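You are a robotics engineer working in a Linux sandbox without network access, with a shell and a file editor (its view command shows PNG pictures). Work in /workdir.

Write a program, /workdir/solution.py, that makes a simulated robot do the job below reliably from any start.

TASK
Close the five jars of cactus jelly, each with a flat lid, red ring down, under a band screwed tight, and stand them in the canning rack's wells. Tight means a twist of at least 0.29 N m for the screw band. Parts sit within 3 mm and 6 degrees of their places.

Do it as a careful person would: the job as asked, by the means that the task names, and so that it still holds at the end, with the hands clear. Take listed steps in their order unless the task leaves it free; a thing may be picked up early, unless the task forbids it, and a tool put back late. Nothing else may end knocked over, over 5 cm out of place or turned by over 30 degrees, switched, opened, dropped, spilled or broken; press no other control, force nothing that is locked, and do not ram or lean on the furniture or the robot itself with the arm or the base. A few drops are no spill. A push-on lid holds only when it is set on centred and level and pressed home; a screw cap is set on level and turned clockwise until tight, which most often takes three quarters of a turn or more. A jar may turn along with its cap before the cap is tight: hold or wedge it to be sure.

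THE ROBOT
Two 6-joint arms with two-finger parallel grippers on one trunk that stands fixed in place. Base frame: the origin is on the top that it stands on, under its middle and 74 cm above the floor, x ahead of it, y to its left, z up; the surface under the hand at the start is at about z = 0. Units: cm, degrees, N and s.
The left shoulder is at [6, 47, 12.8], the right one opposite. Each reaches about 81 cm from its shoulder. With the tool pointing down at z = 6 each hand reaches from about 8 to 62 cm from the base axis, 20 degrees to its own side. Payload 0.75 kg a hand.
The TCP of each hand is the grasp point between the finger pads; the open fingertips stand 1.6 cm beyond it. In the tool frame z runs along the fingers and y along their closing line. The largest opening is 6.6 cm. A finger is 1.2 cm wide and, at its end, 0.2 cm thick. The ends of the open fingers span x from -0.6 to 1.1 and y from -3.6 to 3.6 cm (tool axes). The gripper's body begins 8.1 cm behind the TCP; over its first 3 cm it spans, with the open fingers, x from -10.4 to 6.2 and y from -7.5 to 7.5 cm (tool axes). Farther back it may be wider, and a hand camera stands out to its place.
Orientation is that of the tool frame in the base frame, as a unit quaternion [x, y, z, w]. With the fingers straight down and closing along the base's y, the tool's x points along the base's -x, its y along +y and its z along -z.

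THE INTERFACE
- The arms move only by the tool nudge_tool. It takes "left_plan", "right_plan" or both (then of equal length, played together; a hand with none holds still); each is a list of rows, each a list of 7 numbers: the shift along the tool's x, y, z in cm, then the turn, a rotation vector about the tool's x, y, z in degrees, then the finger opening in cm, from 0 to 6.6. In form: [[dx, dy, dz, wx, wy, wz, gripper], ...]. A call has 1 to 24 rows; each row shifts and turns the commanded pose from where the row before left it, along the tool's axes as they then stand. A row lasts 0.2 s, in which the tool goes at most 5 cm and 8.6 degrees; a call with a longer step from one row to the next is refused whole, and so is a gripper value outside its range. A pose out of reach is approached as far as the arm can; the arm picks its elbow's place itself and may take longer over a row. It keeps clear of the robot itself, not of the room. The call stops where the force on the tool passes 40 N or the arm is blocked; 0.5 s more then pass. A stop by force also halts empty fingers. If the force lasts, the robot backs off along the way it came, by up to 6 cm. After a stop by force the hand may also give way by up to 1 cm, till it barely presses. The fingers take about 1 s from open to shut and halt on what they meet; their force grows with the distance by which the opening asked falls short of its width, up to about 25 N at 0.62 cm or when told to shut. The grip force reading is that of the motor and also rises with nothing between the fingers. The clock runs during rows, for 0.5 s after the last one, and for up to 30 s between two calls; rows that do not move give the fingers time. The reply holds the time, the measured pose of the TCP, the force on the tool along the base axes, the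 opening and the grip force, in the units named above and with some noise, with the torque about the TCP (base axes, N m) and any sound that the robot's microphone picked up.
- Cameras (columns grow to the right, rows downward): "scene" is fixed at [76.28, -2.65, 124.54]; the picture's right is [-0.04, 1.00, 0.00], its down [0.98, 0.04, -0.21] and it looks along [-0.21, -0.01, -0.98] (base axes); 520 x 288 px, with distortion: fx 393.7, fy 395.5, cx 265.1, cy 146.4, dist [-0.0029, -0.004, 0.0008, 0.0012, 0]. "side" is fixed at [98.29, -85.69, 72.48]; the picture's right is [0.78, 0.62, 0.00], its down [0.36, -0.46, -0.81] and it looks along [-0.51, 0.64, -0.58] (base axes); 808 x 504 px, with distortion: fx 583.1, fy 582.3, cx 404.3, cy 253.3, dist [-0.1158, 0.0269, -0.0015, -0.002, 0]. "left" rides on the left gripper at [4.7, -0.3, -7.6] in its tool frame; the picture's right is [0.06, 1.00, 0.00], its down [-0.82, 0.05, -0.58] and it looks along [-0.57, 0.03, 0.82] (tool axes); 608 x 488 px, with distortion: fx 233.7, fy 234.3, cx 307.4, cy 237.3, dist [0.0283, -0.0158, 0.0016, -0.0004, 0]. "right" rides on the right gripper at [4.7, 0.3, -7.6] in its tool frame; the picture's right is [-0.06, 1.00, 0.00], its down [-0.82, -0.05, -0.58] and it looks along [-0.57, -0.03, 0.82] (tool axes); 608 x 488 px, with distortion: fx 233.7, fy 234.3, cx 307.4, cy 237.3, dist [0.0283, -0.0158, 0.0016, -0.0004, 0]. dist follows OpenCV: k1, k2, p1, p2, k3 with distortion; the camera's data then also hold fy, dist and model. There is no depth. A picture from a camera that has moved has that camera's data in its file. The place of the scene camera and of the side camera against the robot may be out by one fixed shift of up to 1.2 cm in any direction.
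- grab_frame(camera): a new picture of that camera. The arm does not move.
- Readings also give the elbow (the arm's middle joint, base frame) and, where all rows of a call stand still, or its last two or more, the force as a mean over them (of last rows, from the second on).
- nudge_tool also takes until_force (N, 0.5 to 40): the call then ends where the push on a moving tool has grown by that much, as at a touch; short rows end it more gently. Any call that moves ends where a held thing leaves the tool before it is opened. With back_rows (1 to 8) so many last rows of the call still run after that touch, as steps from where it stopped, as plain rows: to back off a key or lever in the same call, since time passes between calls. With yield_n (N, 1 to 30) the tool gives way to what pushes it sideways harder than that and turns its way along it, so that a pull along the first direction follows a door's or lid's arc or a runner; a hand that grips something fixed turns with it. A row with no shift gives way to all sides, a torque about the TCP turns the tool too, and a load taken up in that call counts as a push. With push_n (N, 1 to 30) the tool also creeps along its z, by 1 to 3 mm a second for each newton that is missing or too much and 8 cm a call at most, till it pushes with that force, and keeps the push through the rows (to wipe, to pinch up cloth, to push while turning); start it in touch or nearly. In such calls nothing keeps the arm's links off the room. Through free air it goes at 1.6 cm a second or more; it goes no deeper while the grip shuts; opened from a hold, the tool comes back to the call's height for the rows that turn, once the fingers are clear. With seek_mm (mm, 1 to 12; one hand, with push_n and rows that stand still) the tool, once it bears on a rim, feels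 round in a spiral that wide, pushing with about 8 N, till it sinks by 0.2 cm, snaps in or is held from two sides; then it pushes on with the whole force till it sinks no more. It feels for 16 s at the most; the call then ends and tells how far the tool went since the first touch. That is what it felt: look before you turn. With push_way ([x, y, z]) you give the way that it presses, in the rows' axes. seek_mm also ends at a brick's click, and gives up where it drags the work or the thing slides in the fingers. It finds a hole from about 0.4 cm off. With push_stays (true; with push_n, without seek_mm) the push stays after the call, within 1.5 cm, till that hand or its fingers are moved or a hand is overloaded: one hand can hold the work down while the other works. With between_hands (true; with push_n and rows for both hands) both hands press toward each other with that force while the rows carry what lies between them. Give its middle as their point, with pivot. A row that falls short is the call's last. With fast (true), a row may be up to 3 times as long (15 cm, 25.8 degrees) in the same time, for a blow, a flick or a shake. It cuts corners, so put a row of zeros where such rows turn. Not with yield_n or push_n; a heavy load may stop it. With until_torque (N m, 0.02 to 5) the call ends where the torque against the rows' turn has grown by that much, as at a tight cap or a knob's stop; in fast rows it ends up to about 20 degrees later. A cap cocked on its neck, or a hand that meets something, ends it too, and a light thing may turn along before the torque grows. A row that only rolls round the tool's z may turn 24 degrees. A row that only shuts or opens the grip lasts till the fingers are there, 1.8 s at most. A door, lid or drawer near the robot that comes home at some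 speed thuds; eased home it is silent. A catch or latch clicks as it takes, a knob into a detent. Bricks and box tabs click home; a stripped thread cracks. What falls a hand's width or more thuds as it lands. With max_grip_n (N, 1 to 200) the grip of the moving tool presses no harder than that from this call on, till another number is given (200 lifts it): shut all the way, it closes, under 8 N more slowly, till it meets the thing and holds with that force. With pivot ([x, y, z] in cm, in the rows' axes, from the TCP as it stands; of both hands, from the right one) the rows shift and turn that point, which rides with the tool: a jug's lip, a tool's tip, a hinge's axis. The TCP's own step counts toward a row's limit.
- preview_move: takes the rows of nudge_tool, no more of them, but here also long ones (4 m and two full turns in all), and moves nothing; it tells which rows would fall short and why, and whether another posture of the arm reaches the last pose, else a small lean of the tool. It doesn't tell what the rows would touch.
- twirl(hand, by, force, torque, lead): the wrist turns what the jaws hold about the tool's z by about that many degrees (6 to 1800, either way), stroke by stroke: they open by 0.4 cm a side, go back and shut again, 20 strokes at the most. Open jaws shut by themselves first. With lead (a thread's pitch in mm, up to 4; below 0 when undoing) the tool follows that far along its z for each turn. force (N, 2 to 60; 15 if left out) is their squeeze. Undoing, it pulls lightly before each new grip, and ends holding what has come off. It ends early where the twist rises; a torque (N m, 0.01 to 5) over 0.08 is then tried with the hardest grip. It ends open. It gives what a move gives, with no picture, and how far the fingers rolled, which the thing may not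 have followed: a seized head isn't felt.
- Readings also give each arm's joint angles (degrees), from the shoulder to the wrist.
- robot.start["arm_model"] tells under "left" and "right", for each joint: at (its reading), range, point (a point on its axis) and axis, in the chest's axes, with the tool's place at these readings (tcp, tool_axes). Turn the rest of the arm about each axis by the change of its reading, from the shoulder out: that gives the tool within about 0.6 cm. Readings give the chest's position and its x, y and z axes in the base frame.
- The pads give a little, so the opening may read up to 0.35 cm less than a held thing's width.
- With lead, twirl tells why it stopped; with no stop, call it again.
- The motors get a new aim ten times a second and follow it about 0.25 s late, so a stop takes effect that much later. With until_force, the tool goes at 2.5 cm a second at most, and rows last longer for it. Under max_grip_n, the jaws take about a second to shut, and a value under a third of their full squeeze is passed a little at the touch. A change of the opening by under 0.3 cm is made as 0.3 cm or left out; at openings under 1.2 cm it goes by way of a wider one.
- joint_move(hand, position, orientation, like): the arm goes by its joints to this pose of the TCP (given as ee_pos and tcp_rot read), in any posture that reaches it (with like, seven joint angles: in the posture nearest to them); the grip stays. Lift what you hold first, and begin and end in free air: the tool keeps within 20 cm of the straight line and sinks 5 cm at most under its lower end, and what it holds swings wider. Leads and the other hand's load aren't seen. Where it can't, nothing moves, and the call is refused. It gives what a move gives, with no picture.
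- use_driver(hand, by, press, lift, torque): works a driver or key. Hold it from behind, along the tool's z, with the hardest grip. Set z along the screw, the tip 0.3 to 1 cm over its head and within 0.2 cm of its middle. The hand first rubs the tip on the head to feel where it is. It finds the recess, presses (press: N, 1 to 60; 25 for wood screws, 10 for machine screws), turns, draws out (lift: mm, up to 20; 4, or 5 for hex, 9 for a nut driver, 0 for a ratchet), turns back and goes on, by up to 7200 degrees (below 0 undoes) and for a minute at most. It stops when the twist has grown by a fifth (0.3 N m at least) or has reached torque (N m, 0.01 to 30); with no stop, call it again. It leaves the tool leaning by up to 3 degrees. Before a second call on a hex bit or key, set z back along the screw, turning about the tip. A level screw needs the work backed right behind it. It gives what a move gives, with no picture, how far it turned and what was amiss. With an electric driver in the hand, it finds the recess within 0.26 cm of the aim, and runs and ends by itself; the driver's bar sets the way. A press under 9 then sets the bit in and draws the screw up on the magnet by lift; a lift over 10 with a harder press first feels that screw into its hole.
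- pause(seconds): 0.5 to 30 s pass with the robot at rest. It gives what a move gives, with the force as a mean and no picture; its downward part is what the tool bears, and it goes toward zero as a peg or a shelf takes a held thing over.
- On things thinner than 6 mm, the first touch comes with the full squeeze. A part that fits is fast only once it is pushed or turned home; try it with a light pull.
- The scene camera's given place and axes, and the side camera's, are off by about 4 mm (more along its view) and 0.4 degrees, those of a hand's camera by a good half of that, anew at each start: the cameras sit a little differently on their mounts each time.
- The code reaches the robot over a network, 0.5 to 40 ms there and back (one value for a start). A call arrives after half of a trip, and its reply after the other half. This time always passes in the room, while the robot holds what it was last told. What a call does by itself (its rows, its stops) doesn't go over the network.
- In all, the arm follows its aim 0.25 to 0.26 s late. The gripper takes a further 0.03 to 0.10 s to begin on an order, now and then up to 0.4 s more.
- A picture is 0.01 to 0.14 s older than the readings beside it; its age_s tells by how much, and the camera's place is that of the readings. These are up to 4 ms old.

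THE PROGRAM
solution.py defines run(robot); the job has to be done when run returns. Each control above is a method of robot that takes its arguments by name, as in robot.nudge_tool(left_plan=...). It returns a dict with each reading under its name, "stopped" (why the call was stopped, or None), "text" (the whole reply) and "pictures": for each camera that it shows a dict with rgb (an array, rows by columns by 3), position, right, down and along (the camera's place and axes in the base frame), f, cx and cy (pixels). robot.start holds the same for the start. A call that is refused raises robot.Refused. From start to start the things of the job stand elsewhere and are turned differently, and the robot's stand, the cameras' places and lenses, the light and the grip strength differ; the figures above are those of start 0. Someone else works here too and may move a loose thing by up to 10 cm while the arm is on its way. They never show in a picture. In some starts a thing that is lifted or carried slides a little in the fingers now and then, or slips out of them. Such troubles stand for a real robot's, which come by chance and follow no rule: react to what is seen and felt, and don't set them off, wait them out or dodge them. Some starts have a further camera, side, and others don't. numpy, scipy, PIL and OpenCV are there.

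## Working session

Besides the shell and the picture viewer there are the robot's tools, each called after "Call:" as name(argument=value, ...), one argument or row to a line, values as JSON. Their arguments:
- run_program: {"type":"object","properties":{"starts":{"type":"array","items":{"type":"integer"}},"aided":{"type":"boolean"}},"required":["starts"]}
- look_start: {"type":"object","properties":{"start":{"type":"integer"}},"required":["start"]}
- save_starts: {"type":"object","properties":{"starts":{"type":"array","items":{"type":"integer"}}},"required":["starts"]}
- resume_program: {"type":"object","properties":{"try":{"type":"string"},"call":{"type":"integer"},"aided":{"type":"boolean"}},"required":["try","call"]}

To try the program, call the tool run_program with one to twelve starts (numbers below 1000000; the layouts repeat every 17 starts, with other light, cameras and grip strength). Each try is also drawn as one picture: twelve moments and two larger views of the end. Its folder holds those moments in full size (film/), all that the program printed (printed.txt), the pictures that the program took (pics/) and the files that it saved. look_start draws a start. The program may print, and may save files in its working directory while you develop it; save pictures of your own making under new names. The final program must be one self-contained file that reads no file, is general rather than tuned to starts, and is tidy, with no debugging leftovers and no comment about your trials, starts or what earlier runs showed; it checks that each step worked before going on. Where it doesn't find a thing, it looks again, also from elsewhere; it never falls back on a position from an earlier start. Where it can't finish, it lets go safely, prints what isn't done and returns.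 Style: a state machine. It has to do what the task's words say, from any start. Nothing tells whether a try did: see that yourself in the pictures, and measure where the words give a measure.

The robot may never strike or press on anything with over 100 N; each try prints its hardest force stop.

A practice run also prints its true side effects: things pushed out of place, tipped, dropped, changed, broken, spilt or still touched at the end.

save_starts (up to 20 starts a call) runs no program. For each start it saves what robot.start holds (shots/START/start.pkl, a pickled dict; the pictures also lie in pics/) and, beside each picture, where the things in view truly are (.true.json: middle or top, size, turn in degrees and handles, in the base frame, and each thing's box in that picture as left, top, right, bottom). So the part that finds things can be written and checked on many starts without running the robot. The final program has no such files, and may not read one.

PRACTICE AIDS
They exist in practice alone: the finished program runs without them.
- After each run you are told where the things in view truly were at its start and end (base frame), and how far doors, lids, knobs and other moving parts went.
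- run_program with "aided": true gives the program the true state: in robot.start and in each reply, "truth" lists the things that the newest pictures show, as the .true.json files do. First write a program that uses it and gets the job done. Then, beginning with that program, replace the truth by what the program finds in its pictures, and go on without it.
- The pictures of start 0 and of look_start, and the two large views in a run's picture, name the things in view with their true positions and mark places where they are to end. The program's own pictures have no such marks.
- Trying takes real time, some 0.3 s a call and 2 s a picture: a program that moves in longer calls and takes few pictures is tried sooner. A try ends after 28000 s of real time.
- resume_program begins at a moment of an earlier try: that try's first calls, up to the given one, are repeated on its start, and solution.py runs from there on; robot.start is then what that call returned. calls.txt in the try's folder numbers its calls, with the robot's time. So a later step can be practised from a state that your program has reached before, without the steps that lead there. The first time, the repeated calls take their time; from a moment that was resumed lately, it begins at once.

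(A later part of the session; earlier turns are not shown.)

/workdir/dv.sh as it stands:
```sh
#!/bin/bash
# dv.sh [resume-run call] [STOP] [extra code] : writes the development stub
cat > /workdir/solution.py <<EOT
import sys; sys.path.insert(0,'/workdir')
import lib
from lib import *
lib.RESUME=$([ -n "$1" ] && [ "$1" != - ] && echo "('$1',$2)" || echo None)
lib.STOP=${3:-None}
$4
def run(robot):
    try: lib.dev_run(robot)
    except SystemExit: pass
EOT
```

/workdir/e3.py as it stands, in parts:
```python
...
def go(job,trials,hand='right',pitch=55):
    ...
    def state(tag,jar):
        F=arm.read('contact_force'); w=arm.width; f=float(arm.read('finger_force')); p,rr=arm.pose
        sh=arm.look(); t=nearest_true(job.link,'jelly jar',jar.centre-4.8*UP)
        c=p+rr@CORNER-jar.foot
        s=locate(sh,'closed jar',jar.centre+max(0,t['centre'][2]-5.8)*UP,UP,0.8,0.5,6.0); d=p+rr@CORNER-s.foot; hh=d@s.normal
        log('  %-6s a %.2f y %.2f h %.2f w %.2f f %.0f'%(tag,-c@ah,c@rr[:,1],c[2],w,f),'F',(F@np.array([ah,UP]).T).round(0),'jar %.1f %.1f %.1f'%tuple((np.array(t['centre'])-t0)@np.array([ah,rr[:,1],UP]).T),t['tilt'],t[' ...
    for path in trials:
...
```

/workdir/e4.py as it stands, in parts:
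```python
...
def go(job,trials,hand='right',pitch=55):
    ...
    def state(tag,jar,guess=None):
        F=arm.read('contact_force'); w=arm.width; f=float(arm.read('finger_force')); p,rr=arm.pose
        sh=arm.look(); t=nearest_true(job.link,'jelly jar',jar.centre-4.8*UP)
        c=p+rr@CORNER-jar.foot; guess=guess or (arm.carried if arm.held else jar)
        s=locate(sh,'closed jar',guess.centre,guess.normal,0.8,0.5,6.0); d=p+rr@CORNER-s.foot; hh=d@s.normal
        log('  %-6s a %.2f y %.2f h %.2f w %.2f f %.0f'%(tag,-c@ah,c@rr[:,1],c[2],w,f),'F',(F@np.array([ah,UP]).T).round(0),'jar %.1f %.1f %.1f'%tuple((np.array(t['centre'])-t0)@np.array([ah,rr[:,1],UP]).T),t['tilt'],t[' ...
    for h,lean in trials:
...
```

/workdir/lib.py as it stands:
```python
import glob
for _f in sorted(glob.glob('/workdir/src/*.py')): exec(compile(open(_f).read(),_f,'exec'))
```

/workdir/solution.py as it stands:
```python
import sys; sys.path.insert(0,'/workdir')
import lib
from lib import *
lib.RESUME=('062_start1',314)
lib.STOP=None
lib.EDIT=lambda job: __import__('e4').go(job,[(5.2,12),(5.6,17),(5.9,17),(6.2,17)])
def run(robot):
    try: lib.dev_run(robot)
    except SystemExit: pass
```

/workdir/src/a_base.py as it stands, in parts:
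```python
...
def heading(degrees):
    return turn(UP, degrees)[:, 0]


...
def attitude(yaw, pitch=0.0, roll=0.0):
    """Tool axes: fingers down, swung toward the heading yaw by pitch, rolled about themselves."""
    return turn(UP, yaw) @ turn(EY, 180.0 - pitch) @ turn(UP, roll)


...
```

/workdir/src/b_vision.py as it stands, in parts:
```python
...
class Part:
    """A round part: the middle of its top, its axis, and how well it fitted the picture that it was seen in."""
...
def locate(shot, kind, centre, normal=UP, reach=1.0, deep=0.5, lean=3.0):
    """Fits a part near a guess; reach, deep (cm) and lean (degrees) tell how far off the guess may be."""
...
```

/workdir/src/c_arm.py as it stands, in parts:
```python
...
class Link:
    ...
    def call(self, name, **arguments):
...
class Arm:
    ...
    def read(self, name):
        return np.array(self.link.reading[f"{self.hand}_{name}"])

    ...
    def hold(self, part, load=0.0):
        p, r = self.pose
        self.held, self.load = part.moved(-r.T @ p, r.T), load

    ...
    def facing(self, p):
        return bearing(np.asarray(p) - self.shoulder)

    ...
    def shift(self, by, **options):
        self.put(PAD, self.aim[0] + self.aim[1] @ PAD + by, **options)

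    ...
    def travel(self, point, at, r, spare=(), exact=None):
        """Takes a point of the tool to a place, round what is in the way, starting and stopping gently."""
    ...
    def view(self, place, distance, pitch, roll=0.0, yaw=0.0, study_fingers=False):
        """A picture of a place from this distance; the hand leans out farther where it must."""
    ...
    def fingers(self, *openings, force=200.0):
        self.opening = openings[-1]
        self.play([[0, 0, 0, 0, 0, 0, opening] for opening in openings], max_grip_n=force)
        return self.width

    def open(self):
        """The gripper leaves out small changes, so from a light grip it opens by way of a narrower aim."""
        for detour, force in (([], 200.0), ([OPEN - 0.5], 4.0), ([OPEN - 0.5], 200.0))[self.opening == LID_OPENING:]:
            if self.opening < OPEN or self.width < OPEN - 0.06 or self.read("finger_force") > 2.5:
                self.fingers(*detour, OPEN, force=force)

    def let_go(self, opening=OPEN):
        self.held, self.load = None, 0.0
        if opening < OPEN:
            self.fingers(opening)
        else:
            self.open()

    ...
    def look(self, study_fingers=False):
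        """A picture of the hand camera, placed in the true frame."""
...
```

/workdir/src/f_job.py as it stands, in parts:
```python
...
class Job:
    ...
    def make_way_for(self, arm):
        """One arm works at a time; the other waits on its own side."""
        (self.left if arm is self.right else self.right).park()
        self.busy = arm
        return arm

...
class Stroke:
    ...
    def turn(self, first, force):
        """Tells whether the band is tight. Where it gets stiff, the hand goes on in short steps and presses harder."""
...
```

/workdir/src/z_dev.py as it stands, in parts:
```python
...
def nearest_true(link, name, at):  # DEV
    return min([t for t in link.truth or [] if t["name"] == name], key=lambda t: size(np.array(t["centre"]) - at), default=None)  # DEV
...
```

Call:
resume_program(
  try="062_start1",
  call=314,
  aided=true,
)

```text
start 1: the program ran to its end; ended at 504 s after 18 calls; force stops 0; side effects: cj jar2 is still touched; picture: runs/065_start1/film.png
truly, at the start (base frame, cm): canning rack middle [51.0, -10.0, 1.9], turned 90.0 degrees; jelly jar middle [47.8, -53.2, 5.8], turned 123.0 degrees; flat lid middle [63.2, 10.9, 2.4], turned 89.0 degrees; jelly jar middle [63.3, -47.1, 5.8], turned 151.0 degrees; flat lid middle [63.4, 21.3, 2.4], turned 89.0 degrees; jelly jar middle [51.7, -39.6, 5.8], turned 93.0 degrees; flat lid middle [63.6, 31.7, 2.4], turned 89.0 degrees; jelly jar middle [37.9, -53.9, 5.8], turned -5.0 degrees; flat lid middle [63.8, 42.1, 2.4], turned 89.0 degrees; jelly jar middle [36.1, -38.5, 5.8], turned 103.0 degrees; flat lid middle [52.3, 16.4, 2.4], turned 89.0 degrees; screw band middle [39.3, 8.8, 1.8], turned 162.0 degrees; screw band middle [36.3, 21.0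, 1.8], turned -144.0 degrees; screw band middle [41.6, 32.2, 1.8], turned 89.0 degrees; screw band middle [42.0, 47.5, 1.7], turned -160.0 degrees; screw band middle [52.7, 37.2, 1.8], turned 89.0 degrees
truly, at the end (base frame, cm): canning rack middle [51.0, -10.0, 1.9], turned 90.0 degrees; jelly jar middle [47.8, -53.2, 5.8], turned 123.0 degrees; flat lid middle [63.1, 10.9, 2.4], turned 89.0 degrees; jelly jar middle [63.3, -47.1, 5.8], turned 151.0 degrees; flat lid middle [63.4, 21.3, 2.4], turned 89.0 degrees; jelly jar middle [40.3, 12.3, 6.5], turned 89.0 degrees; flat lid middle [63.6, 31.7, 2.4], turned 89.0 degrees; jelly jar middle [37.9, -53.9, 5.8], turned -5.0 degrees; flat lid middle [63.9, 42.1, 2.4], turned 89.0 degrees; jelly jar middle [36.1, -38.5, 5.8], turned 103.0 degrees; flat lid middle [41.2, 13.8, 11.0], turned 66.0 degrees; screw band middle [49.7, 25.6, 1.8], turned -172.0 degrees; screw band middle [41.1, 13.7, 10.6], turned 66.0 degrees; screw band middle [41.6, 32.2, 1.8], turned 89.0 degrees; screw band middle [42.0, 47.5, 1.7], turned -160.0 degrees; screw band middle [52.8, 37.2, 1.8], turned 89.0 degrees
```

```bash
cd /workdir; cut -c1-170 runs/065*/log.txt
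```

```text
317 == trial 5.2 12 [39.47 10.02 11.3 ]
325   before a 2.22 y -0.14 h 5.21 w 6.59 f 0 F [ 1. -0.] jar 0.0 0.0 0.0 0 88.0 | seen a 2.44 y -0.06 h 5.33 lean 2 q 0.50
327   touch  a 0.91 y 0.05 h 5.27 w 6.59 f 0 F [-11.   2.] jar 0.0 0.0 0.0 0 88.0 | seen a 1.09 y 0.07 h 5.35 lean 1 q 0.48
329   tipped a -0.82 y -0.04 h 6.01 w 6.59 f 0 F [-12.   1.] jar 1.4 -0.0 0.6 15 89.0 | seen a 0.85 y -0.03 h 5.31 lean 14 q 0.49
331   shut   a -0.84 y -0.02 h 6.02 w 6.52 f 29 F [-11.   2.] jar 1.4 -0.0 0.6 15 89.0 | seen a 0.79 y -0.01 h 5.36 lean 14 q 0.48
332   ! stop 332 ['right_ee_pos: [39.24, 10.3, 10.97]', 'right_contact_force: [-0.4, 1.8, 0.6]', 'right_gripper_width: 5.6', 'right_elbow: [17.1, -27.99, 33.99]', "right 
332 Trouble stopped in row 5 (right hand): the held thing left the tool
```

```bash
cd /workdir && cat > e5.py <<'E'
from lib import *
def go(job,trials,hand='right',pitch=55):
    arm=job.make_way_for(getattr(job,hand)); LINK[0]=job.link; arm.open()
    def state(tag,jar,lean=0):
        F=arm.read('contact_force'); w=arm.width; f=float(arm.read('finger_force')); p,rr=arm.pose
        sh=arm.look(); t=nearest_true(job.link,'jelly jar',jar.centre-4.8*UP)
        c=p+rr@CORNER-jar.foot
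        tip=turn(rr[:,1],t['tilt']); n=tip@UP
        guess=Part('closed jar',np.array(t['centre'])-t0+jar.foot+4.8*UP+5.22*n,n)
        s=locate(sh,'closed jar',guess.centre,guess.normal,0.6,0.4,3.0); d=p+rr@CORNER-s.foot; hh=d@s.normal
        log('  %-6s a %.2f y %.2f h %.2f w %.2f f %.0f'%(tag,-c@ah,c@rr[:,1],c[2],w,f),'F',(F@np.array([ah,UP]).T).round(0),'jar %.1f %.1f %.1f'%tuple((np.array(t['centre'])-t0)@np.array([ah,rr[:,1],UP]).T),t['tilt'],t['yaw'],'| seen a %.2f y %.2f h %.2f lean %.0f q %.2f'%(-(d-hh*s.normal)@ah,d@rr[:,1],hh,s.lean,s.quality))
        return hh-c[2]
    for h0,x,steps in trials:
        band=locate(arm.view(job.work.centre,17,40),'band',job.work.centre+0.42*UP,UP,2.5,0.8,2.0)
        t0=np.array(nearest_true(job.link,'jelly jar',band.centre-4.8*UP)['centre'])
        jar=Part('closed jar',band.centre); job.work.centre=band.centre-0.42*UP
        yaw=arm.facing(jar.centre); r=attitude(yaw,pitch); ah=heading(yaw); aside=r[:,1]
        log('== trial',h0,x,band.centre)
        at=jar.foot+h0*UP-0.78*ah
        arm.travel(CORNER,at+2*UP-3.5*ah,r,[job.work])
        arm.put(CORNER,at-1.5*ah,step=1.0,exact=0.08); state('before',jar)
        arm.put(CORNER,at+x*ah+0.3*x*UP,step=0.3); state('touch',jar)
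        bias=arm.bias.copy()
        for dh,f in steps:
            arm.load=-f
            arm.put(CORNER,at+x*ah-dh*UP,step=0.15); state('down%d'%f,jar)
        arm.fingers(5.7); state('shut',jar)
        arm.bias=bias; arm.aim=arm.pose; arm.hold(jar,4.0)
        try:
            arm.shift(1.5*UP,step=0.4); state('lift',jar)
            job.link.call('pause',seconds=6); state('wait',jar)
            arm.shift(-1.5*UP,step=0.4,learn=False); arm.load=0; arm.shift(0*UP,learn=False); state('set',jar)
        except Trouble as t:
            log('Trouble',t); break
        arm.let_go(); state('open',jar)
        for k in range(3):
            arm.load=-4*k
            arm.shift(-0.6*ah-0.3*UP,step=0.2,learn=False); state('wipe',jar)
        arm.load=0
        arm.shift(-2*ah+2*UP)
    raise SystemExit
E
./dv.sh 062_start1 314 None "lib.EDIT=lambda job: __import__('e5').go(job,[(6.2,0.6,[(0.1,4),(0.4,8),(0.7,11),(1.0,14),(1.3,17),(1.6,19)])]*2)"
```

```text
(no output)
```

Call:
resume_program(
  try="062_start1",
  call=314,
  aided=true,
)

```text
start 1: the program crashed; ended at 509 s after 21 calls; force stops 1, the hardest at 40 N; side effects: cj jar2 is still touched; picture: runs/066_start1/film.png
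truly, at the start (base frame, cm): canning rack middle [51.0, -10.0, 1.9], turned 90.0 degrees; jelly jar middle [47.8, -53.2, 5.8], turned 123.0 degrees; flat lid middle [63.2, 10.9, 2.4], turned 89.0 degrees; jelly jar middle [63.3, -47.1, 5.8], turned 151.0 degrees; flat lid middle [63.4, 21.3, 2.4], turned 89.0 degrees; jelly jar middle [51.7, -39.6, 5.8], turned 93.0 degrees; flat lid middle [63.6, 31.7, 2.4], turned 89.0 degrees; jelly jar middle [37.9, -53.9, 5.8], turned -5.0 degrees; flat lid middle [63.8, 42.1, 2.4], turned 89.0 degrees; jelly jar middle [36.1, -38.5, 5.8], turned 103.0 degrees; flat lid middle [52.3, 16.4, 2.4], turned 89.0 degrees; screw band middle [39.3, 8.8, 1.8], turned 162.0 degrees; screw band middle [36.3, 21.0, 1.8], turned -144.0 degrees; screw band middle [41.6, 32.2, 1.8], turned 89.0 degrees; screw band middle [42.0, 47.5, 1.7], turned -160.0 degrees; screw band middle [52.7, 37.2, 1.8], turned 89.0 degrees
truly, at the end (base frame, cm): canning rack middle [51.0, -10.0, 1.9], turned 90.0 degrees; jelly jar middle [47.8, -53.2, 5.8], turned 123.0 degrees; flat lid middle [63.2, 11.0, 2.4], turned 89.0 degrees; jelly jar middle [63.3, -47.1, 5.8], turned 151.0 degrees; flat lid middle [63.4, 21.4, 2.4], turned 89.0 degrees; jelly jar middle [39.8, 11.0, 5.9], turned 88.0 degrees; flat lid middle [63.7, 31.7, 2.4], turned 89.0 degrees; jelly jar middle [37.9, -53.9, 5.8], turned -5.0 degrees; flat lid middle [63.9, 42.1, 2.4], turned 89.0 degrees; jelly jar middle [36.1, -38.5, 5.8], turned 103.0 degrees; flat lid middle [40.0, 11.2, 10.8], turned 66.0 degrees; screw band middle [49.7, 25.7, 1.8], turned -172.0 degrees; screw band middle [40.0, 11.2, 10.3], turned 66.0 degrees; screw band middle [41.7, 32.3, 1.8], turned 89.0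 degrees; screw band middle [42.0, 47.6, 1.7], turned -160.0 degrees; screw band middle [52.8, 37.2, 1.8], turned 89.0 degrees
Traceback (most recent call last):
  File "solution.py", line 8, in run
    try: lib.dev_run(robot)
         ~~~~~~~~~~~^^^^^^^
  File "/workdir/src/z_dev.py", line 47, in dev_run
    if EDIT: state = EDIT(job) or state  # DEV
                     ~~~~^^^^^
  File "solution.py", line 6, in <lambda>
    lib.EDIT=lambda job: __import__('e5').go(job,[(6.2,0.6,[(0.1,4),(0.4,8),(0.7,11),(1.0,14),(1.3,17),(1.6,19)])]*2)
                         ~~~~~~~~~~~~~~~~~~~^^^^^^^^^^^^^^^^^^^^^^^^^^^^^^^^^^^^^^^^^^^^^^^^^^^^^^^^^^^^^^^^^^^^^^^^^
  File "/workdir/e5.py", line 26, in go
    arm.put(CORNER,at+x*ah-dh*UP,step=0.15); state('down%d'%f,jar)
    ~~~~~~~^^^^^^^^^^^^^^^^^^^^^^^^^^^^^^^^
  File "/workdir/src/c_arm.py", line 234, in put
    self.track(path, learn)
    ~~~~~~~~~~^^^^^^^^^^^^^
  File "/workdir/src/c_arm.py", line 218, in track
    self.send(commands[int(len(ways) == 1):])
    ~~~~~~~~~^^^^^^^^^^^^^^^^^^^^^^^^^^^^^^^^
  File "/workdir/src/c_arm.py", line 202, in send
    self.play(rows)
    ~~~~~~~~~^^^^^^
  File "/workdir/src/c_arm.py", line 191, in play
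    raise Trouble(reply["stopped"].split(";")[0])
lib.Trouble: stopped in row 8 (right hand): the force on the tool passed its limit at 40 N (the readings are from after the stop)
```

```bash
cd /workdir; cut -c1-170 runs/066*/log.txt
```

```text
317 == trial 6.2 0.6 [39.46 10.03 11.31]
322   before a 2.28 y 0.01 h 6.19 w 6.59 f 0 F [ 7. -3.] jar 0.0 0.0 0.0 0 88.0 | seen a 2.49 y 0.10 h 6.26 lean 1 q 0.52
324   touch  a 0.17 y 0.05 h 6.51 w 6.59 f 0 F [-13.   2.] jar 0.4 0.0 0.2 5 89.0 | seen a 0.92 y 0.06 h 6.27 lean 5 q 0.54
326   down4  a 0.22 y -0.07 h 6.36 w 6.59 f 0 F [-6.  7.] jar 0.4 0.0 0.2 4 89.0 | seen a 0.89 y -0.02 h 6.20 lean 4 q 0.51
328   down8  a -0.10 y 0.10 h 6.35 w 6.61 f 1 F [-9. 12.] jar 0.7 0.1 0.3 7 88.0 | seen a 0.87 y 0.08 h 6.04 lean 6 q 0.46
330   down11 a 0.29 y 0.05 h 5.85 w 6.61 f 1 F [-5. 18.] jar 0.3 0.1 0.1 3 88.0 | seen a 0.85 y 0.02 h 5.81 lean 2 q 0.53
332   down14 a 0.00 y 0.08 h 5.81 w 6.61 f 0 F [-18.  20.] jar 0.6 -0.0 0.2 5 88.0 | seen a 0.78 y 0.04 h 5.62 lean 4 q 0.51
334   down17 a 0.13 y -0.03 h 5.52 w 6.61 f 0 F [-11.  27.] jar 0.4 0.0 0.1 2 89.0 | seen a 0.76 y -0.03 h 5.51 lean 2 q 0.52
335   ! stop 335 ['right_ee_pos: [38.87, 9.29, 8.0]', 'right_contact_force: [-0.4, 1.1, 0.0]', 'right_gripper_width: 6.61', 'right_elbow: [17.33, -27.69, 33.7]', "right j
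```

```bash
cd /workdir && ./dv.sh 062_start1 314 None "lib.EDIT=lambda job: __import__('e5').go(job,[(6.4,0.6,[(0.1,4),(0.4,8),(0.7,11),(1.0,13)]),(6.4,0.6,[(0.1,4),(0.4,8),(0.6,9)]),(6.4,0.6,[(0.1,4),(0.4,6)])])"
```

```text
(no output)
```

Call:
resume_program(
  try="062_start1",
  call=314,
  aided=true,
)

```text
start 1: the program crashed; ended at 535 s after 44 calls; force stops 0; side effects: none; picture: runs/067_start1/film.png
truly, at the start (base frame, cm): canning rack middle [51.0, -10.0, 1.9], turned 90.0 degrees; jelly jar middle [47.8, -53.2, 5.8], turned 123.0 degrees; flat lid middle [63.2, 10.9, 2.4], turned 89.0 degrees; jelly jar middle [63.3, -47.1, 5.8], turned 151.0 degrees; flat lid middle [63.4, 21.3, 2.4], turned 89.0 degrees; jelly jar middle [51.7, -39.6, 5.8], turned 93.0 degrees; flat lid middle [63.6, 31.7, 2.4], turned 89.0 degrees; jelly jar middle [37.9, -53.9, 5.8], turned -5.0 degrees; flat lid middle [63.8, 42.1, 2.4], turned 89.0 degrees; jelly jar middle [36.1, -38.5, 5.8], turned 103.0 degrees; flat lid middle [52.3, 16.4, 2.4], turned 89.0 degrees; screw band middle [39.3, 8.8, 1.8], turned 162.0 degrees; screw band middle [36.3, 21.0, 1.8], turned -144.0 degrees; screw band middle [41.6, 32.2, 1.8], turned 89.0 degrees; screw band middle [42.0, 47.5, 1.7], turned -160.0 degrees; screw band middle [52.7, 37.2, 1.8], turned 89.0 degrees
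truly, at the end (base frame, cm): canning rack middle [51.0, -10.0, 1.9], turned 90.0 degrees; jelly jar middle [47.8, -53.2, 5.8], turned 123.0 degrees; flat lid middle [63.1, 10.9, 2.4], turned 89.0 degrees; jelly jar middle [63.3, -47.1, 5.8], turned 151.0 degrees; flat lid middle [63.4, 21.3, 2.4], turned 89.0 degrees; jelly jar middle [35.9, -3.6, 3.5], turned -2.0 degrees; flat lid middle [63.6, 31.7, 2.4], turned 89.0 degrees; jelly jar middle [37.9, -53.9, 5.8], turned -5.0 degrees; flat lid middle [63.9, 42.1, 2.4], turned 89.0 degrees; jelly jar middle [36.1, -38.5, 5.8], turned 103.0 degrees; flat lid middle [35.0, -8.3, 3.6], turned -8.0 degrees; screw band middle [49.7, 25.6, 1.8], turned -172.0 degrees; screw band middle [35.1, -7.9, 3.6], turned -8.0 degrees; screw band middle [41.6, 32.2, 1.8], turned 89.0 degrees; screw band middle [42.0, 47.6, 1.7], turned -160.0 degrees; screw band middle [52.8, 37.2, 1.8], turned 89.0 degrees
Traceback (most recent call last):
  File "solution.py", line 8, in run
    try: lib.dev_run(robot)
         ~~~~~~~~~~~^^^^^^^
  File "/workdir/src/z_dev.py", line 47, in dev_run
    if EDIT: state = EDIT(job) or state  # DEV
                     ~~~~^^^^^
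  File "solution.py", line 6, in <lambda>
    lib.EDIT=lambda job: __import__('e5').go(job,[(6.4,0.6,[(0.1,4),(0.4,8),(0.7,11),(1.0,13)]),(6.4,0.6,[(0.1,4),(0.4,8),(0.6,9)]),(6.4,0.6,[(0.1,4),(0.4,6)])])
                         ~~~~~~~~~~~~~~~~~~~^^^^^^^^^^^^^^^^^^^^^^^^^^^^^^^^^^^^^^^^^^^^^^^^^^^^^^^^^^^^^^^^^^^^^^^^^^^^^^^^^^^^^^^^^^^^^^^^^^^^^^^^^^^^^^^^^^^^^
  File "/workdir/e5.py", line 22, in go
    arm.put(CORNER,at+x*ah+0.3*x*UP,step=0.3); state('touch',jar)
                                               ~~~~~^^^^^^^^^^^^^
  File "/workdir/e5.py", line 10, in state
    s=locate(sh,'closed jar',guess.centre,guess.normal,0.6,0.4,3.0); d=p+rr@CORNER-s.foot; hh=d@s.normal
  File "/workdir/src/b_vision.py", line 274, in locate
    centre = slide_search(shot, edges, centre, normal, reach, deep)
  File "/workdir/src/b_vision.py", line 248, in slide_search
    if score.max() > best[0]:
       ^^^^^^^^^
AttributeError: 'float' object has no attribute 'max'
```

```bash
cd /workdir; cut -c1-170 runs/067*/log.txt
```

```text
317 == trial 6.4 0.6 [39.46 10.03 11.31]
322   before a 2.27 y -0.10 h 6.36 w 6.59 f 0 F [ 0. -0.] jar 0.0 0.0 0.0 0 88.0 | seen a 2.53 y -0.04 h 6.44 lean 1 q 0.55
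324   touch  a 0.08 y 0.02 h 6.66 w 6.59 f 0 F [-13.   2.] jar 0.6 -0.0 0.2 5 90.0 | seen a 0.94 y 0.05 h 6.43 lean 5 q 0.55
326   down4  a 0.16 y -0.01 h 6.45 w 6.61 f 0 F [-0.  8.] jar 0.4 0.0 0.2 4 91.0 | seen a 0.88 y 0.03 h 6.33 lean 3 q 0.53
328   down8  a 0.05 y 0.04 h 6.37 w 6.61 f 1 F [-13.  12.] jar 0.6 -0.0 0.2 4 91.0 | seen a 0.82 y 0.07 h 6.22 lean 4 q 0.54
330   down11 a 0.28 y -0.07 h 6.01 w 6.61 f 0 F [-5. 16.] jar 0.3 -0.1 0.1 1 91.0 | seen a 0.74 y -0.01 h 6.06 lean 0 q 0.59
332   down13 a 0.00 y -0.07 h 5.96 w 6.61 f 1 F [-16.  17.] jar 0.5 -0.1 0.1 3 91.0 | seen a 0.73 y -0.02 h 5.88 lean 2 q 0.56
334   shut   a -0.01 y -0.04 h 5.94 w 6.57 f 31 F [-16.  16.] jar 0.5 -0.1 0.1 3 91.0 | seen a 0.73 y -0.00 h 5.89 lean 2 q 0.56
336   lift   a 0.27 y -0.04 h 7.00 w 6.57 f 32 F [  0. -11.] jar 0.3 -0.1 1.2 2 91.0 | seen a 0.73 y 0.03 h 5.90 lean 2 q 0.55
338   wait   a 0.15 y 0.00 h 7.46 w 6.57 f 32 F [  1. -10.] jar 0.4 -0.0 1.6 2 91.0 | seen a 0.70 y -0.01 h 5.91 lean 2 q 0.59
341   set    a 0.00 y -0.02 h 5.90 w 6.57 f 31 F [-10.   1.] jar 0.5 0.1 0.1 1 91.0 | seen a 0.70 y 0.01 h 5.91 lean 0 q 0.56
343   open   a -0.02 y -0.03 h 5.90 w 6.61 f 0 F [-9.  0.] jar 0.5 0.1 0.1 1 92.0 | seen a 0.68 y 0.00 h 5.93 lean 1 q 0.55
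345   wipe   a 0.36 y -0.07 h 5.89 w 6.61 f 0 F [14. -3.] jar 0.2 0.0 0.1 2 91.0 | seen a 0.78 y 0.00 h 5.91 lean 2 q 0.56
347   wipe   a 0.84 y -0.08 h 6.03 w 6.61 f 0 F [12.  1.] jar -0.1 -0.0 0.3 6 91.0 | seen a 1.23 y -0.01 h 5.93 lean 1 q 0.39
349   wipe   a 1.30 y 0.03 h 6.10 w 6.61 f 0 F [11.  6.] jar -0.6 0.0 0.4 10 92.0 | seen a 0.54 y 0.44 h 5.98 lean 9 q 0.16
350   ! tight route right -0.05
353 == trial 6.4 0.6 [39.89 12.13 12.19]
356   before a 2.24 y -0.01 h 6.40 w 6.59 f 0 F [-9.  2.] jar 0.0 0.0 0.0 88 -2.0 | seen a 0.05 y 0.54 h 2.22 lean 88 q 0.00
```

```bash
cd /workdir && awk '$1>=255 && $1<=312' runs/062_start1/log.txt | grep -E "roll|twists|work shows" | cut -c1-130; echo; awk '$1>=233 && $1<=253' runs/062_start6/log.txt | grep -E "roll|twists" | cut -c1-130; for s in 1 2 5 6 8; do echo "# $s"; grep -h twists runs/062_start$s/log.txt | grep -v "\[\]" | cut -c1-85 | head -12; done
```

```text
255   roll    8 28 e [-0.05 -0.1   0.11] F [ 0.5 -2.1 29.1] T [-0.03 -0.02 -0.27] 
256   roll    8  0 e [ 0.18 -0.12  0.46] F [-2.7  1.6 -1.1] T [-0.03  0.09 -0.1 ] 
257 twists [0.19 0.19 0.26 0.27 0.31 0.24 0.25 0.25 0.21 0.13] 0.14211430095875888
260 work shows band off 0.30 rise 0.35 lean 0.2
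273   roll -162  8 e [-0.09 -0.08  0.12] F [ 6.3 -5.3 14.9] T [-0.18 -0.03  0.03] 
274   roll -162 18 e [-0.11 -0.04  0.12] F [ 1.8 -0.7 15.8] T [0.15 0.3  0.02] 
275   roll -132 18 e [-0.19  0.24  0.1 ] F [-3.8  3.4 17.1] T [ 0.17  0.13 -0.28] 
276   roll -122 32 e [-0.07  0.29  0.08] F [-9.6  8.5 29.5] T [ 0.48  0.14 -0.4 ] 
277   roll -112 32 e [-0.02  0.22  0.08] F [-5.9  7.8 32.7] T [ 0.01  0.02 -0.38] 
278   roll -102 32 e [-0.16 -0.11  0.1 ] F [-2.9  2.8 33.8] T [-0.05 -0.02 -0.51] 
279   roll  -92 32 e [-0.4  -0.37  0.12] F [-2.7  0.9 32.7] T [-0.24  0.05 -0.38] 
280   roll  -82 32 e [-0.6  -0.52  0.1 ] F [-2.4 -1.6 35.7] T [-0.19  0.03 -0.32] 
281   roll  -82  0 e [ 0.08 -0.03  0.24] F [-6.1  6.3 -2.2] T [ 0.1   0.05 -0.12] 
282 twists [0.14 0.26 0.24 0.37 0.24 0.18] 0.14211430095875888
285 work shows band off 0.03 rise 0.37 lean 0.3
298   roll -162  8 e [-0.04 -0.01  0.16] F [ 6.4 -5.5 13.7] T [-0.18 -0.01 -0.03] 
299   roll -162 18 e [-0.02  0.02  0.15] F [ 3.2 -2.7 19.5] T [-0.01  0.09 -0.07] 
300   roll -132 18 e [0.08 0.38 0.14] F [-1.7  2.2 18.9] T [ 0.19  0.08 -0.35] 
301   roll -122 32 e [0.09 0.17 0.11] F [-2.   3.7 30.4] T [ 0.2   0.11 -0.42] 
302   roll -112 32 e [0.03 0.17 0.12] F [-4.4  5.4 31.4] T [ 0.23  0.08 -0.42] 
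303   roll -102 32 e [-0.05  0.03  0.15] F [-2.4  1.6 32.2] T [-0.08  0.06 -0.37] 
304   roll  -92 32 e [-0.28 -0.15  0.13] F [-3.1  1.7 32.2] T [ 0.15  0.01 -0.46] 
305   roll  -82 32 e [-0.27 -0.12  0.13] F [-4.2  2.2 34.4] T [ 0.03 -0.05 -0.41] 
306   roll  -72 32 e [-0.41 -0.24  0.13] F [-4.9  1.2 33.2] T [-0.12 -0.08 -0.46] 
307   roll  -62 32 e [-0.39 -0.21  0.13] F [-2.9 -0.3 34.9] T [-0.34 -0.06 -0.41] 
308   roll  -52 32 e [-0.23 -0.1   0.13] F [-7.1  4.7 29.8] T [ 0.01 -0.12 -0.47] 
309   roll  -42 32 e [-0.1  -0.03  0.13] F [-8.7  7.2 28.9] T [ 0.22 -0.27 -0.43] 
310   roll  -42  0 e [-0.06  0.01  0.16] F [-4.3  3.8 -2.8] T [ 0.1  -0.04 -0.11] 
311 twists [0.21 0.28 0.28 0.23 0.32 0.27 0.32 0.27 0.33 0.29] 0.14211430095875888

245   roll -162  8 e [0.06 0.04 0.05] F [ 4.8 -3.5 13.7] T [-0.29 -0.06  0.14] 
246   roll -162 18 e [0.04 0.04 0.05] F [ 3.1 -1.9 19.9] T [-0.17  0.13 -0.05] 
247   roll -132 18 e [0.1  0.17 0.05] F [ 2.8 -3.3 21.3] T [-0.36  0.11 -0.43] 
248   roll -122 28 e [0.01 0.12 0.04] F [-3.   2.  28.5] T [ 0.13  0.39 -0.59] 
249   roll -112 28 e [0.01 0.18 0.05] F [-2.4  2.8 27.6] T [-0.06  0.24 -0.63] 
250   roll -102 28 e [-0.03  0.13  0.05] F [-3.6  3.  30. ] T [ 0.12  0.3  -0.57] 
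251   roll -102  0 e [0.12 0.17 0.05] F [-4.3  4.8 -3. ] T [ 0.    0.02 -0.12] 
252 twists [0.27 0.43 0.47 0.41] 0.1606583138116625
# 1
225 twists [0.14 0.25 0.21 0.21 0.24 0.18 0.26 0.22 0.24 0.26] 0.14211430095875888
257 twists [0.19 0.19 0.26 0.27 0.31 0.24 0.25 0.25 0.21 0.13] 0.14211430095875888
282 twists [0.14 0.26 0.24 0.37 0.24 0.18] 0.14211430095875888
311 twists [0.21 0.28 0.28 0.23 0.32 0.27 0.32 0.27 0.33 0.29] 0.14211430095875888
1008 twists [0.2  0.26 0.24 0.25 0.21 0.26 0.24] 0.12632267538073785
1032 twists [0.19 0.21 0.26 0.29 0.23 0.26 0.23 0.22 0.3  0.24] 0.12632267538073785
1056 twists [0.18 0.29 0.29 0.26 0.25 0.25 0.36 0.3  0.31 0.32] 0.12632267538073785
1417 twists [0.15 0.23 0.14 0.18] 0.13639747144993905
1433 twists [0.14] 0.13639747144993905
1498 twists [0.16 0.28 0.39 0.28 0.3  0.29 0.26 0.35 0.15 0.17] 0.13639747144993905
1527 twists [0.22 0.2  0.27 0.26 0.3  0.29 0.3  0.27 0.26 0.32] 0.13639747144993905
1555 twists [0.2  0.26 0.25 0.3  0.23 0.26 0.31 0.34 0.29 0.29] 0.13639747144993905
# 2
201 twists [0.23 0.48 0.54 0.5 ] 0.10658280538586032
411 twists [0.26 0.55 0.53 0.58] 0.11064650693979405
691 twists [0.22 0.23 0.46 0.46] 0.11561588793379658
# 5
218 twists [0.33 0.39 0.49 0.6 ] 0.1306344320654882
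526 twists [0.16 0.53 0.57 0.55] 0.1306344320654882
714 twists [0.19 0.49 0.46 0.55] 0.13050599287330406
876 twists [0.36 0.4  0.44 0.47] 0.13050599287330406
952 twists [0.18 0.46 0.45 0.59] 0.13050599287330406
1031 twists [0.33 0.47 0.46 0.22] 0.13050599287330406
1097 twists [0.27 0.36 0.44] 0.13050599287330406
1115 twists [0.33 0.44 0.46 0.4 ] 0.13050599287330406
# 6
230 twists [0.18 0.26 0.12] 0.1606583138116625
252 twists [0.27 0.43 0.47 0.41] 0.1606583138116625
431 twists [0.25 0.44] 0.15554032392441827
453 twists [0.26 0.49 0.5  0.53] 0.15554032392441827
693 twists [0.25 0.38 0.39 0.38] 0.1455674542558968
899 twists [0.33] 0.13579390760405588
920 twists [0.21 0.56 0.51 0.59] 0.13579390760405588
977 twists [0.36 0.46 0.45 0.52] 0.13579390760405588
1272 twists [0.14 0.19] 0.13579390760405588
1291 twists [0.35 0.45 0.48 0.56] 0.13579390760405588
# 8
329 twists [0.27 0.51] 0.1497407537973811
351 twists [0.2  0.47 0.44 0.45] 0.1497407537973811
564 twists [0.24 0.48 0.46 0.45] 0.1497407537973811
792 twists [0.35 0.48 0.45 0.48] 0.1451843263273942
```

```bash
cd /workdir && awk '$1>=84 && $1<=143' runs/062_start3/log.txt | cut -c1-160; echo; grep -v roll runs/062_start8/log.txt | awk '$1>=133 && $1<=280' | grep -v "hold\|==" | cut -c1-160
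```

```text
91 hold jar q 0.39 0.82 moved [-0.24 -0.46  0.16] 1.4 w 6.51 29.6 ahead/up [-0.71  1.1 ]
91 hold jar q 0.38 1.00 moved [ 3.86 -0.72  1.63] 1.3 w 6.51 29.6 ahead/up [3.1  2.56]
91 hold jar q 0.38 0.95 moved [ 0.62 -0.   -0.59] 1.2 w 6.51 29.6 ahead/up [0.56 0.31]
91 hold jar q 0.21 0.82 moved [-0.14 -0.94 -0.44] 3.4 w 6.51 29.6 ahead/up [-1.08  0.45]
91 hold jar q 0.25 0.78 moved [-0.24 -1.18  0.05] 6.5 w 6.51 29.6 ahead/up [-0.33  0.84]
91 hold jar q 0.20 0.95 moved [ 0.71 -0.3  -1.16] 2.6 w 6.51 29.6 ahead/up [-0.37 -0.39]
91 hold jar [ 61.55 -28.47  13.19] lean 2.0 q 0.39 0.82 | true [61.7, -27.9, 8.5] d [-0.32 -0.6  -0.11] tilt 4
91 == bring_jar t 164 real 200
96 hold jar q 0.34 0.98 moved [0.17 0.39 0.87] 0.9 w 6.51 30.1 ahead/up [-0.32  1.95]
96 hold jar q 0.46 1.00 moved [-0.22  3.9   1.17] 1.3 w 6.51 30.1 ahead/up [2.85 2.25]
96 hold jar [41.64 20.01 14.57] lean 1.1 q 0.46 1.00 | true [41.5, 17.0, 8.4] d [0.13 3.1  1.37] tilt 3
101   ! 101 ["row 1 (row 1: the arm can't take that pose from this posture; short by 0.0 cm and 4.0 degrees)"]
103 == inspect_station t 188 real 253
109 work shows jar off 7.44 rise -1.05 lean 12.6
109 top jar [42.58  8.64  9.55] lean 12.6 q 0.68 0.64 | true [41.9, 10.1, 5.4] d [ 0.55 -0.42 -0.54] tilt 14
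109 == set_lid t 199 real 273
111 hold lid q 0.62 0.94 moved [ 0.12 -0.12  0.04] 0.6 w 6.37 4.0 ahead/up [0.84 0.43]
111 hold lid [43.87  7.62 13.01] lean 0.9 q 0.62 0.94 | true [43.4, 7.6, 12.8] d [0.47 0.03 0.03] tilt 1
111 under it [0.29 0.23 0.22] q 0.30 0.65
111 Trouble: the jar is not where it was
111 == regroup t 202 real 278
112 == take_stock t 204 real 281
114 work shows jar off 0.35 rise 0.43 lean 14.2
114 top jar [42.43  8.96  9.98] lean 14.2 q 0.83 1.00 | true [41.9, 10.1, 5.4] d [ 0.5   0.04 -0.08] tilt 14
114 == next_step t 205 real 284
114 == inspect_station t 205 real 284
116 work shows jar off 0.10 rise -0.32 lean 9.5
116 top jar [42.61  8.73  9.23] lean 9.5 q 0.36 1.00 | true [41.9, 10.1, 5.4] d [ 0.72 -0.58 -0.91] tilt 14
116 == set_lid t 207 real 289
118 hold lid q 0.66 0.94 moved [ 0.01 -0.01 -0.02] 0.2 w 6.37 4.0 ahead/up [0.85 0.43]
118 hold lid [43.58  7.77 12.79] lean 0.2 q 0.66 0.94 | true [43.1, 7.8, 12.6] d [ 0.48 -0.03  0.01] tilt 1
118 under it [ 0.34 -0.21 -0.64] q 0.25 0.66
118 Trouble: the jar is not where it was
118 == regroup t 209 real 293
119 == take_stock t 211 real 296
123 work shows jar off 0.31 rise 0.90 lean 15.2
123 top jar [42.35  8.91 10.13] lean 15.2 q 0.85 1.00 | true [41.9, 10.1, 5.4] d [0.29 0.06 0.09] tilt 14
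123 == next_step t 215 real 305
123 == inspect_station t 215 real 305
125 work shows jar off 0.06 rise -0.14 lean 9.9
125 top jar [42.64  8.69  9.09] lean 9.9 q 0.42 0.99 | true [41.9, 10.1, 5.4] d [ 0.78 -0.59 -1.04] tilt 14
125 == set_lid t 217 real 310
127 hold lid q 0.65 0.94 moved [ 0.01 -0.   -0.01] 0.1 w 6.37 4.5 ahead/up [0.86 0.42]
127 hold lid [43.7   7.7  12.53] lean 0.3 q 0.65 0.94 | true [43.2, 7.7, 12.4] d [ 0.5   0.   -0.05] tilt 0
127 under it [ 0.32 -0.14 -0.42] q 0.28 0.65
127 Trouble: the jar is not where it was
127 == regroup t 220 real 315
128 == take_stock t 221 real 318
132 work shows jar off 0.34 rise 0.95 lean 15.1
132 top jar [42.38  8.91 10.04] lean 15.1 q 0.88 1.00 | true [41.9, 10.1, 5.4] d [0.35 0.06 0.01] tilt 14
132 == next_step t 226 real 327
132 == inspect_station t 226 real 327
134 work shows jar off 0.31 rise 0.88 lean 13.7
134 top jar [42.45  8.93  9.97] lean 13.7 q 0.76 1.00 | true [41.9, 10.1, 5.4] d [ 0.5  -0.03 -0.09] tilt 14
134 == set_lid t 228 real 331
136 hold lid q 0.71 0.94 moved [-0.    0.    0.01] 0.1 w 6.37 4.3 ahead/up [0.85 0.43]
136 hold lid [43.48  7.89 13.6 ] lean 0.2 q 0.71 0.94 | true [43.0, 7.9, 13.4] d [ 0.48 -0.01  0.02] tilt 1
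136 under it [-0.01 -0.07  0.28] q 0.25 0.65
136 Trouble: the jar is not where it was
136 == regroup t 230 real 335
137 == put_aside t 232 real 338
140 hold lid q 0.72 0.94 moved [ 0.01  0.   -0.01] 0.3 w 6.37 4.3 ahead/up [0.86 0.41]
140 hold lid [50.63 22.08  4.56] lean 0.3 q 0.72 0.94 | true [50.1, 22.1, 4.3] d [ 0.52 -0.02  0.08] tilt 0
143   ! stop 143 ['left_ee_pos: [48.8, 23.4, 2.77]', 'left_contact_force: [0.3, 0.4, 1.3]', 'left_gripper_width: 6.28', 'left_elbow: [21.1, 38.8, 38.1]', "left 
143 Trouble: stopped in row 4 (left hand): the held thing left the tool
143 == regroup t 241 real 357

133 work shows lid off 0.09 rise 0.22 lean 0.5
133 top lid [40.82  9.61 10.96] lean 0.5 q 0.84 1.00 | true [40.5, 9.9, 10.6] d [ 0.32 -0.29  0.18] tilt 0
136 examine band [42.07 21.54  2.77] lean 0.2 q 0.81 0.97 | true [41.8, 21.8, 1.8] d [ 0.27 -0.27  0.14] tilt 0
152 under it [0.01 0.01 0.13] q 0.61 0.37
164 work shows band off 1.07 rise -0.58 lean 3.6
164 top band [41.6   8.87 10.17] lean 3.6 q 0.37 1.00 | true [40.8, 9.4, 11.0] d [ 0.82 -0.58 -1.66] tilt 19
176 work shows lid off 0.49 rise 0.26 lean 2.4
176 top lid [40.98 10.09 11.01] lean 2.4 q 0.85 0.67 | true [40.7, 10.4, 10.7] d [ 0.27 -0.31  0.13] tilt 2
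179 under it [-0.03  0.04  0.28] q 0.60 0.73
189 work shows band off 1.11 rise 0.79 lean 6.4
189 top band [40.14 10.89 11.54] lean 6.4 q 0.49 0.92 | true [39.9, 11.0, 10.6] d [ 0.17 -0.18  0.12] tilt 47
195 w 0.0
195 Trouble: the fingers have missed the band's wall
199 work shows lid off 0.97 rise 0.28 lean 1.9
199 top lid [41.85  9.79 11.03] lean 1.9 q 0.81 1.00 | true [41.5, 10.0, 10.7] d [ 0.35 -0.21  0.15] tilt 2
209 new band [33.38 10.71  4.9 ] lean 8.2 q 0.43 0.74 | true [32.1, 8.6, 0.8] d [1.38 2.16 3.27] tilt 180
212 work shows lid off 0.98 rise 0.30 lean 1.8
212 top lid [41.85  9.75 11.05] lean 1.8 q 0.82 1.00 | true [41.5, 10.0, 10.7] d [ 0.35 -0.25  0.17] tilt 2
226 under it [ 0.39 -0.5   0.05] q 0.97 0.46
238 work shows lid off 0.03 rise 0.17 lean 0.6
238 top lid [41.36  9.62 10.92] lean 0.6 q 0.90 1.00 | true [41.0, 9.9, 10.6] d [ 0.36 -0.28  0.14] tilt 0
241 examine band [31.6   9.05  2.72] lean 5.3 q 0.39 0.89 | true [32.1, 8.6, 0.8] d [-0.42  0.46  1.1 ] tilt 180
241 new band [32.37  8.22  0.25] lean 1.4 q 0.58 0.89 | true [32.1, 8.6, 0.8] d [ 0.25 -0.4  -1.38] tilt 180
241 Trouble: the band is not where it was
244 work shows lid off 0.04 rise 0.22 lean 0.6
244 top lid [41.33  9.61 10.97] lean 0.6 q 0.91 1.00 | true [41.0, 9.9, 10.6] d [ 0.33 -0.29  0.19] tilt 0
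246 work shows lid off 0.01 rise 0.19 lean 0.7
246 top lid [41.35  9.62 10.93] lean 0.7 q 0.89 1.00 | true [41.0, 9.9, 10.6] d [ 0.35 -0.28  0.15] tilt 0
248 examine band [50.94 27.48  2.74] lean 0.4 q 0.85 1.00 | true [50.7, 27.7, 1.8] d [ 0.24 -0.21  0.11] tilt 0
260 under it [ 0.02 -0.    0.12] q 0.61 0.35
273 work shows band off 0.34 rise 1.29 lean 3.1
273 top band [41.07  9.79 12.03] lean 3.1 q 0.43 1.00 | true [40.8, 10.1, 10.9] d [ 0.29 -0.36  0.3 ] tilt 14
276 band [ 0.13 -0.06 -0.41] 0.39572192513368987
276 Trouble: the band is not where it was
279 work shows band off 0.07 rise 1.28 lean 4.4
279 top band [41.03  9.85 12.03] lean 4.4 q 0.45 1.00 | true [40.8, 10.1, 10.9] d [ 0.24 -0.32  0.3 ] tilt 14
```

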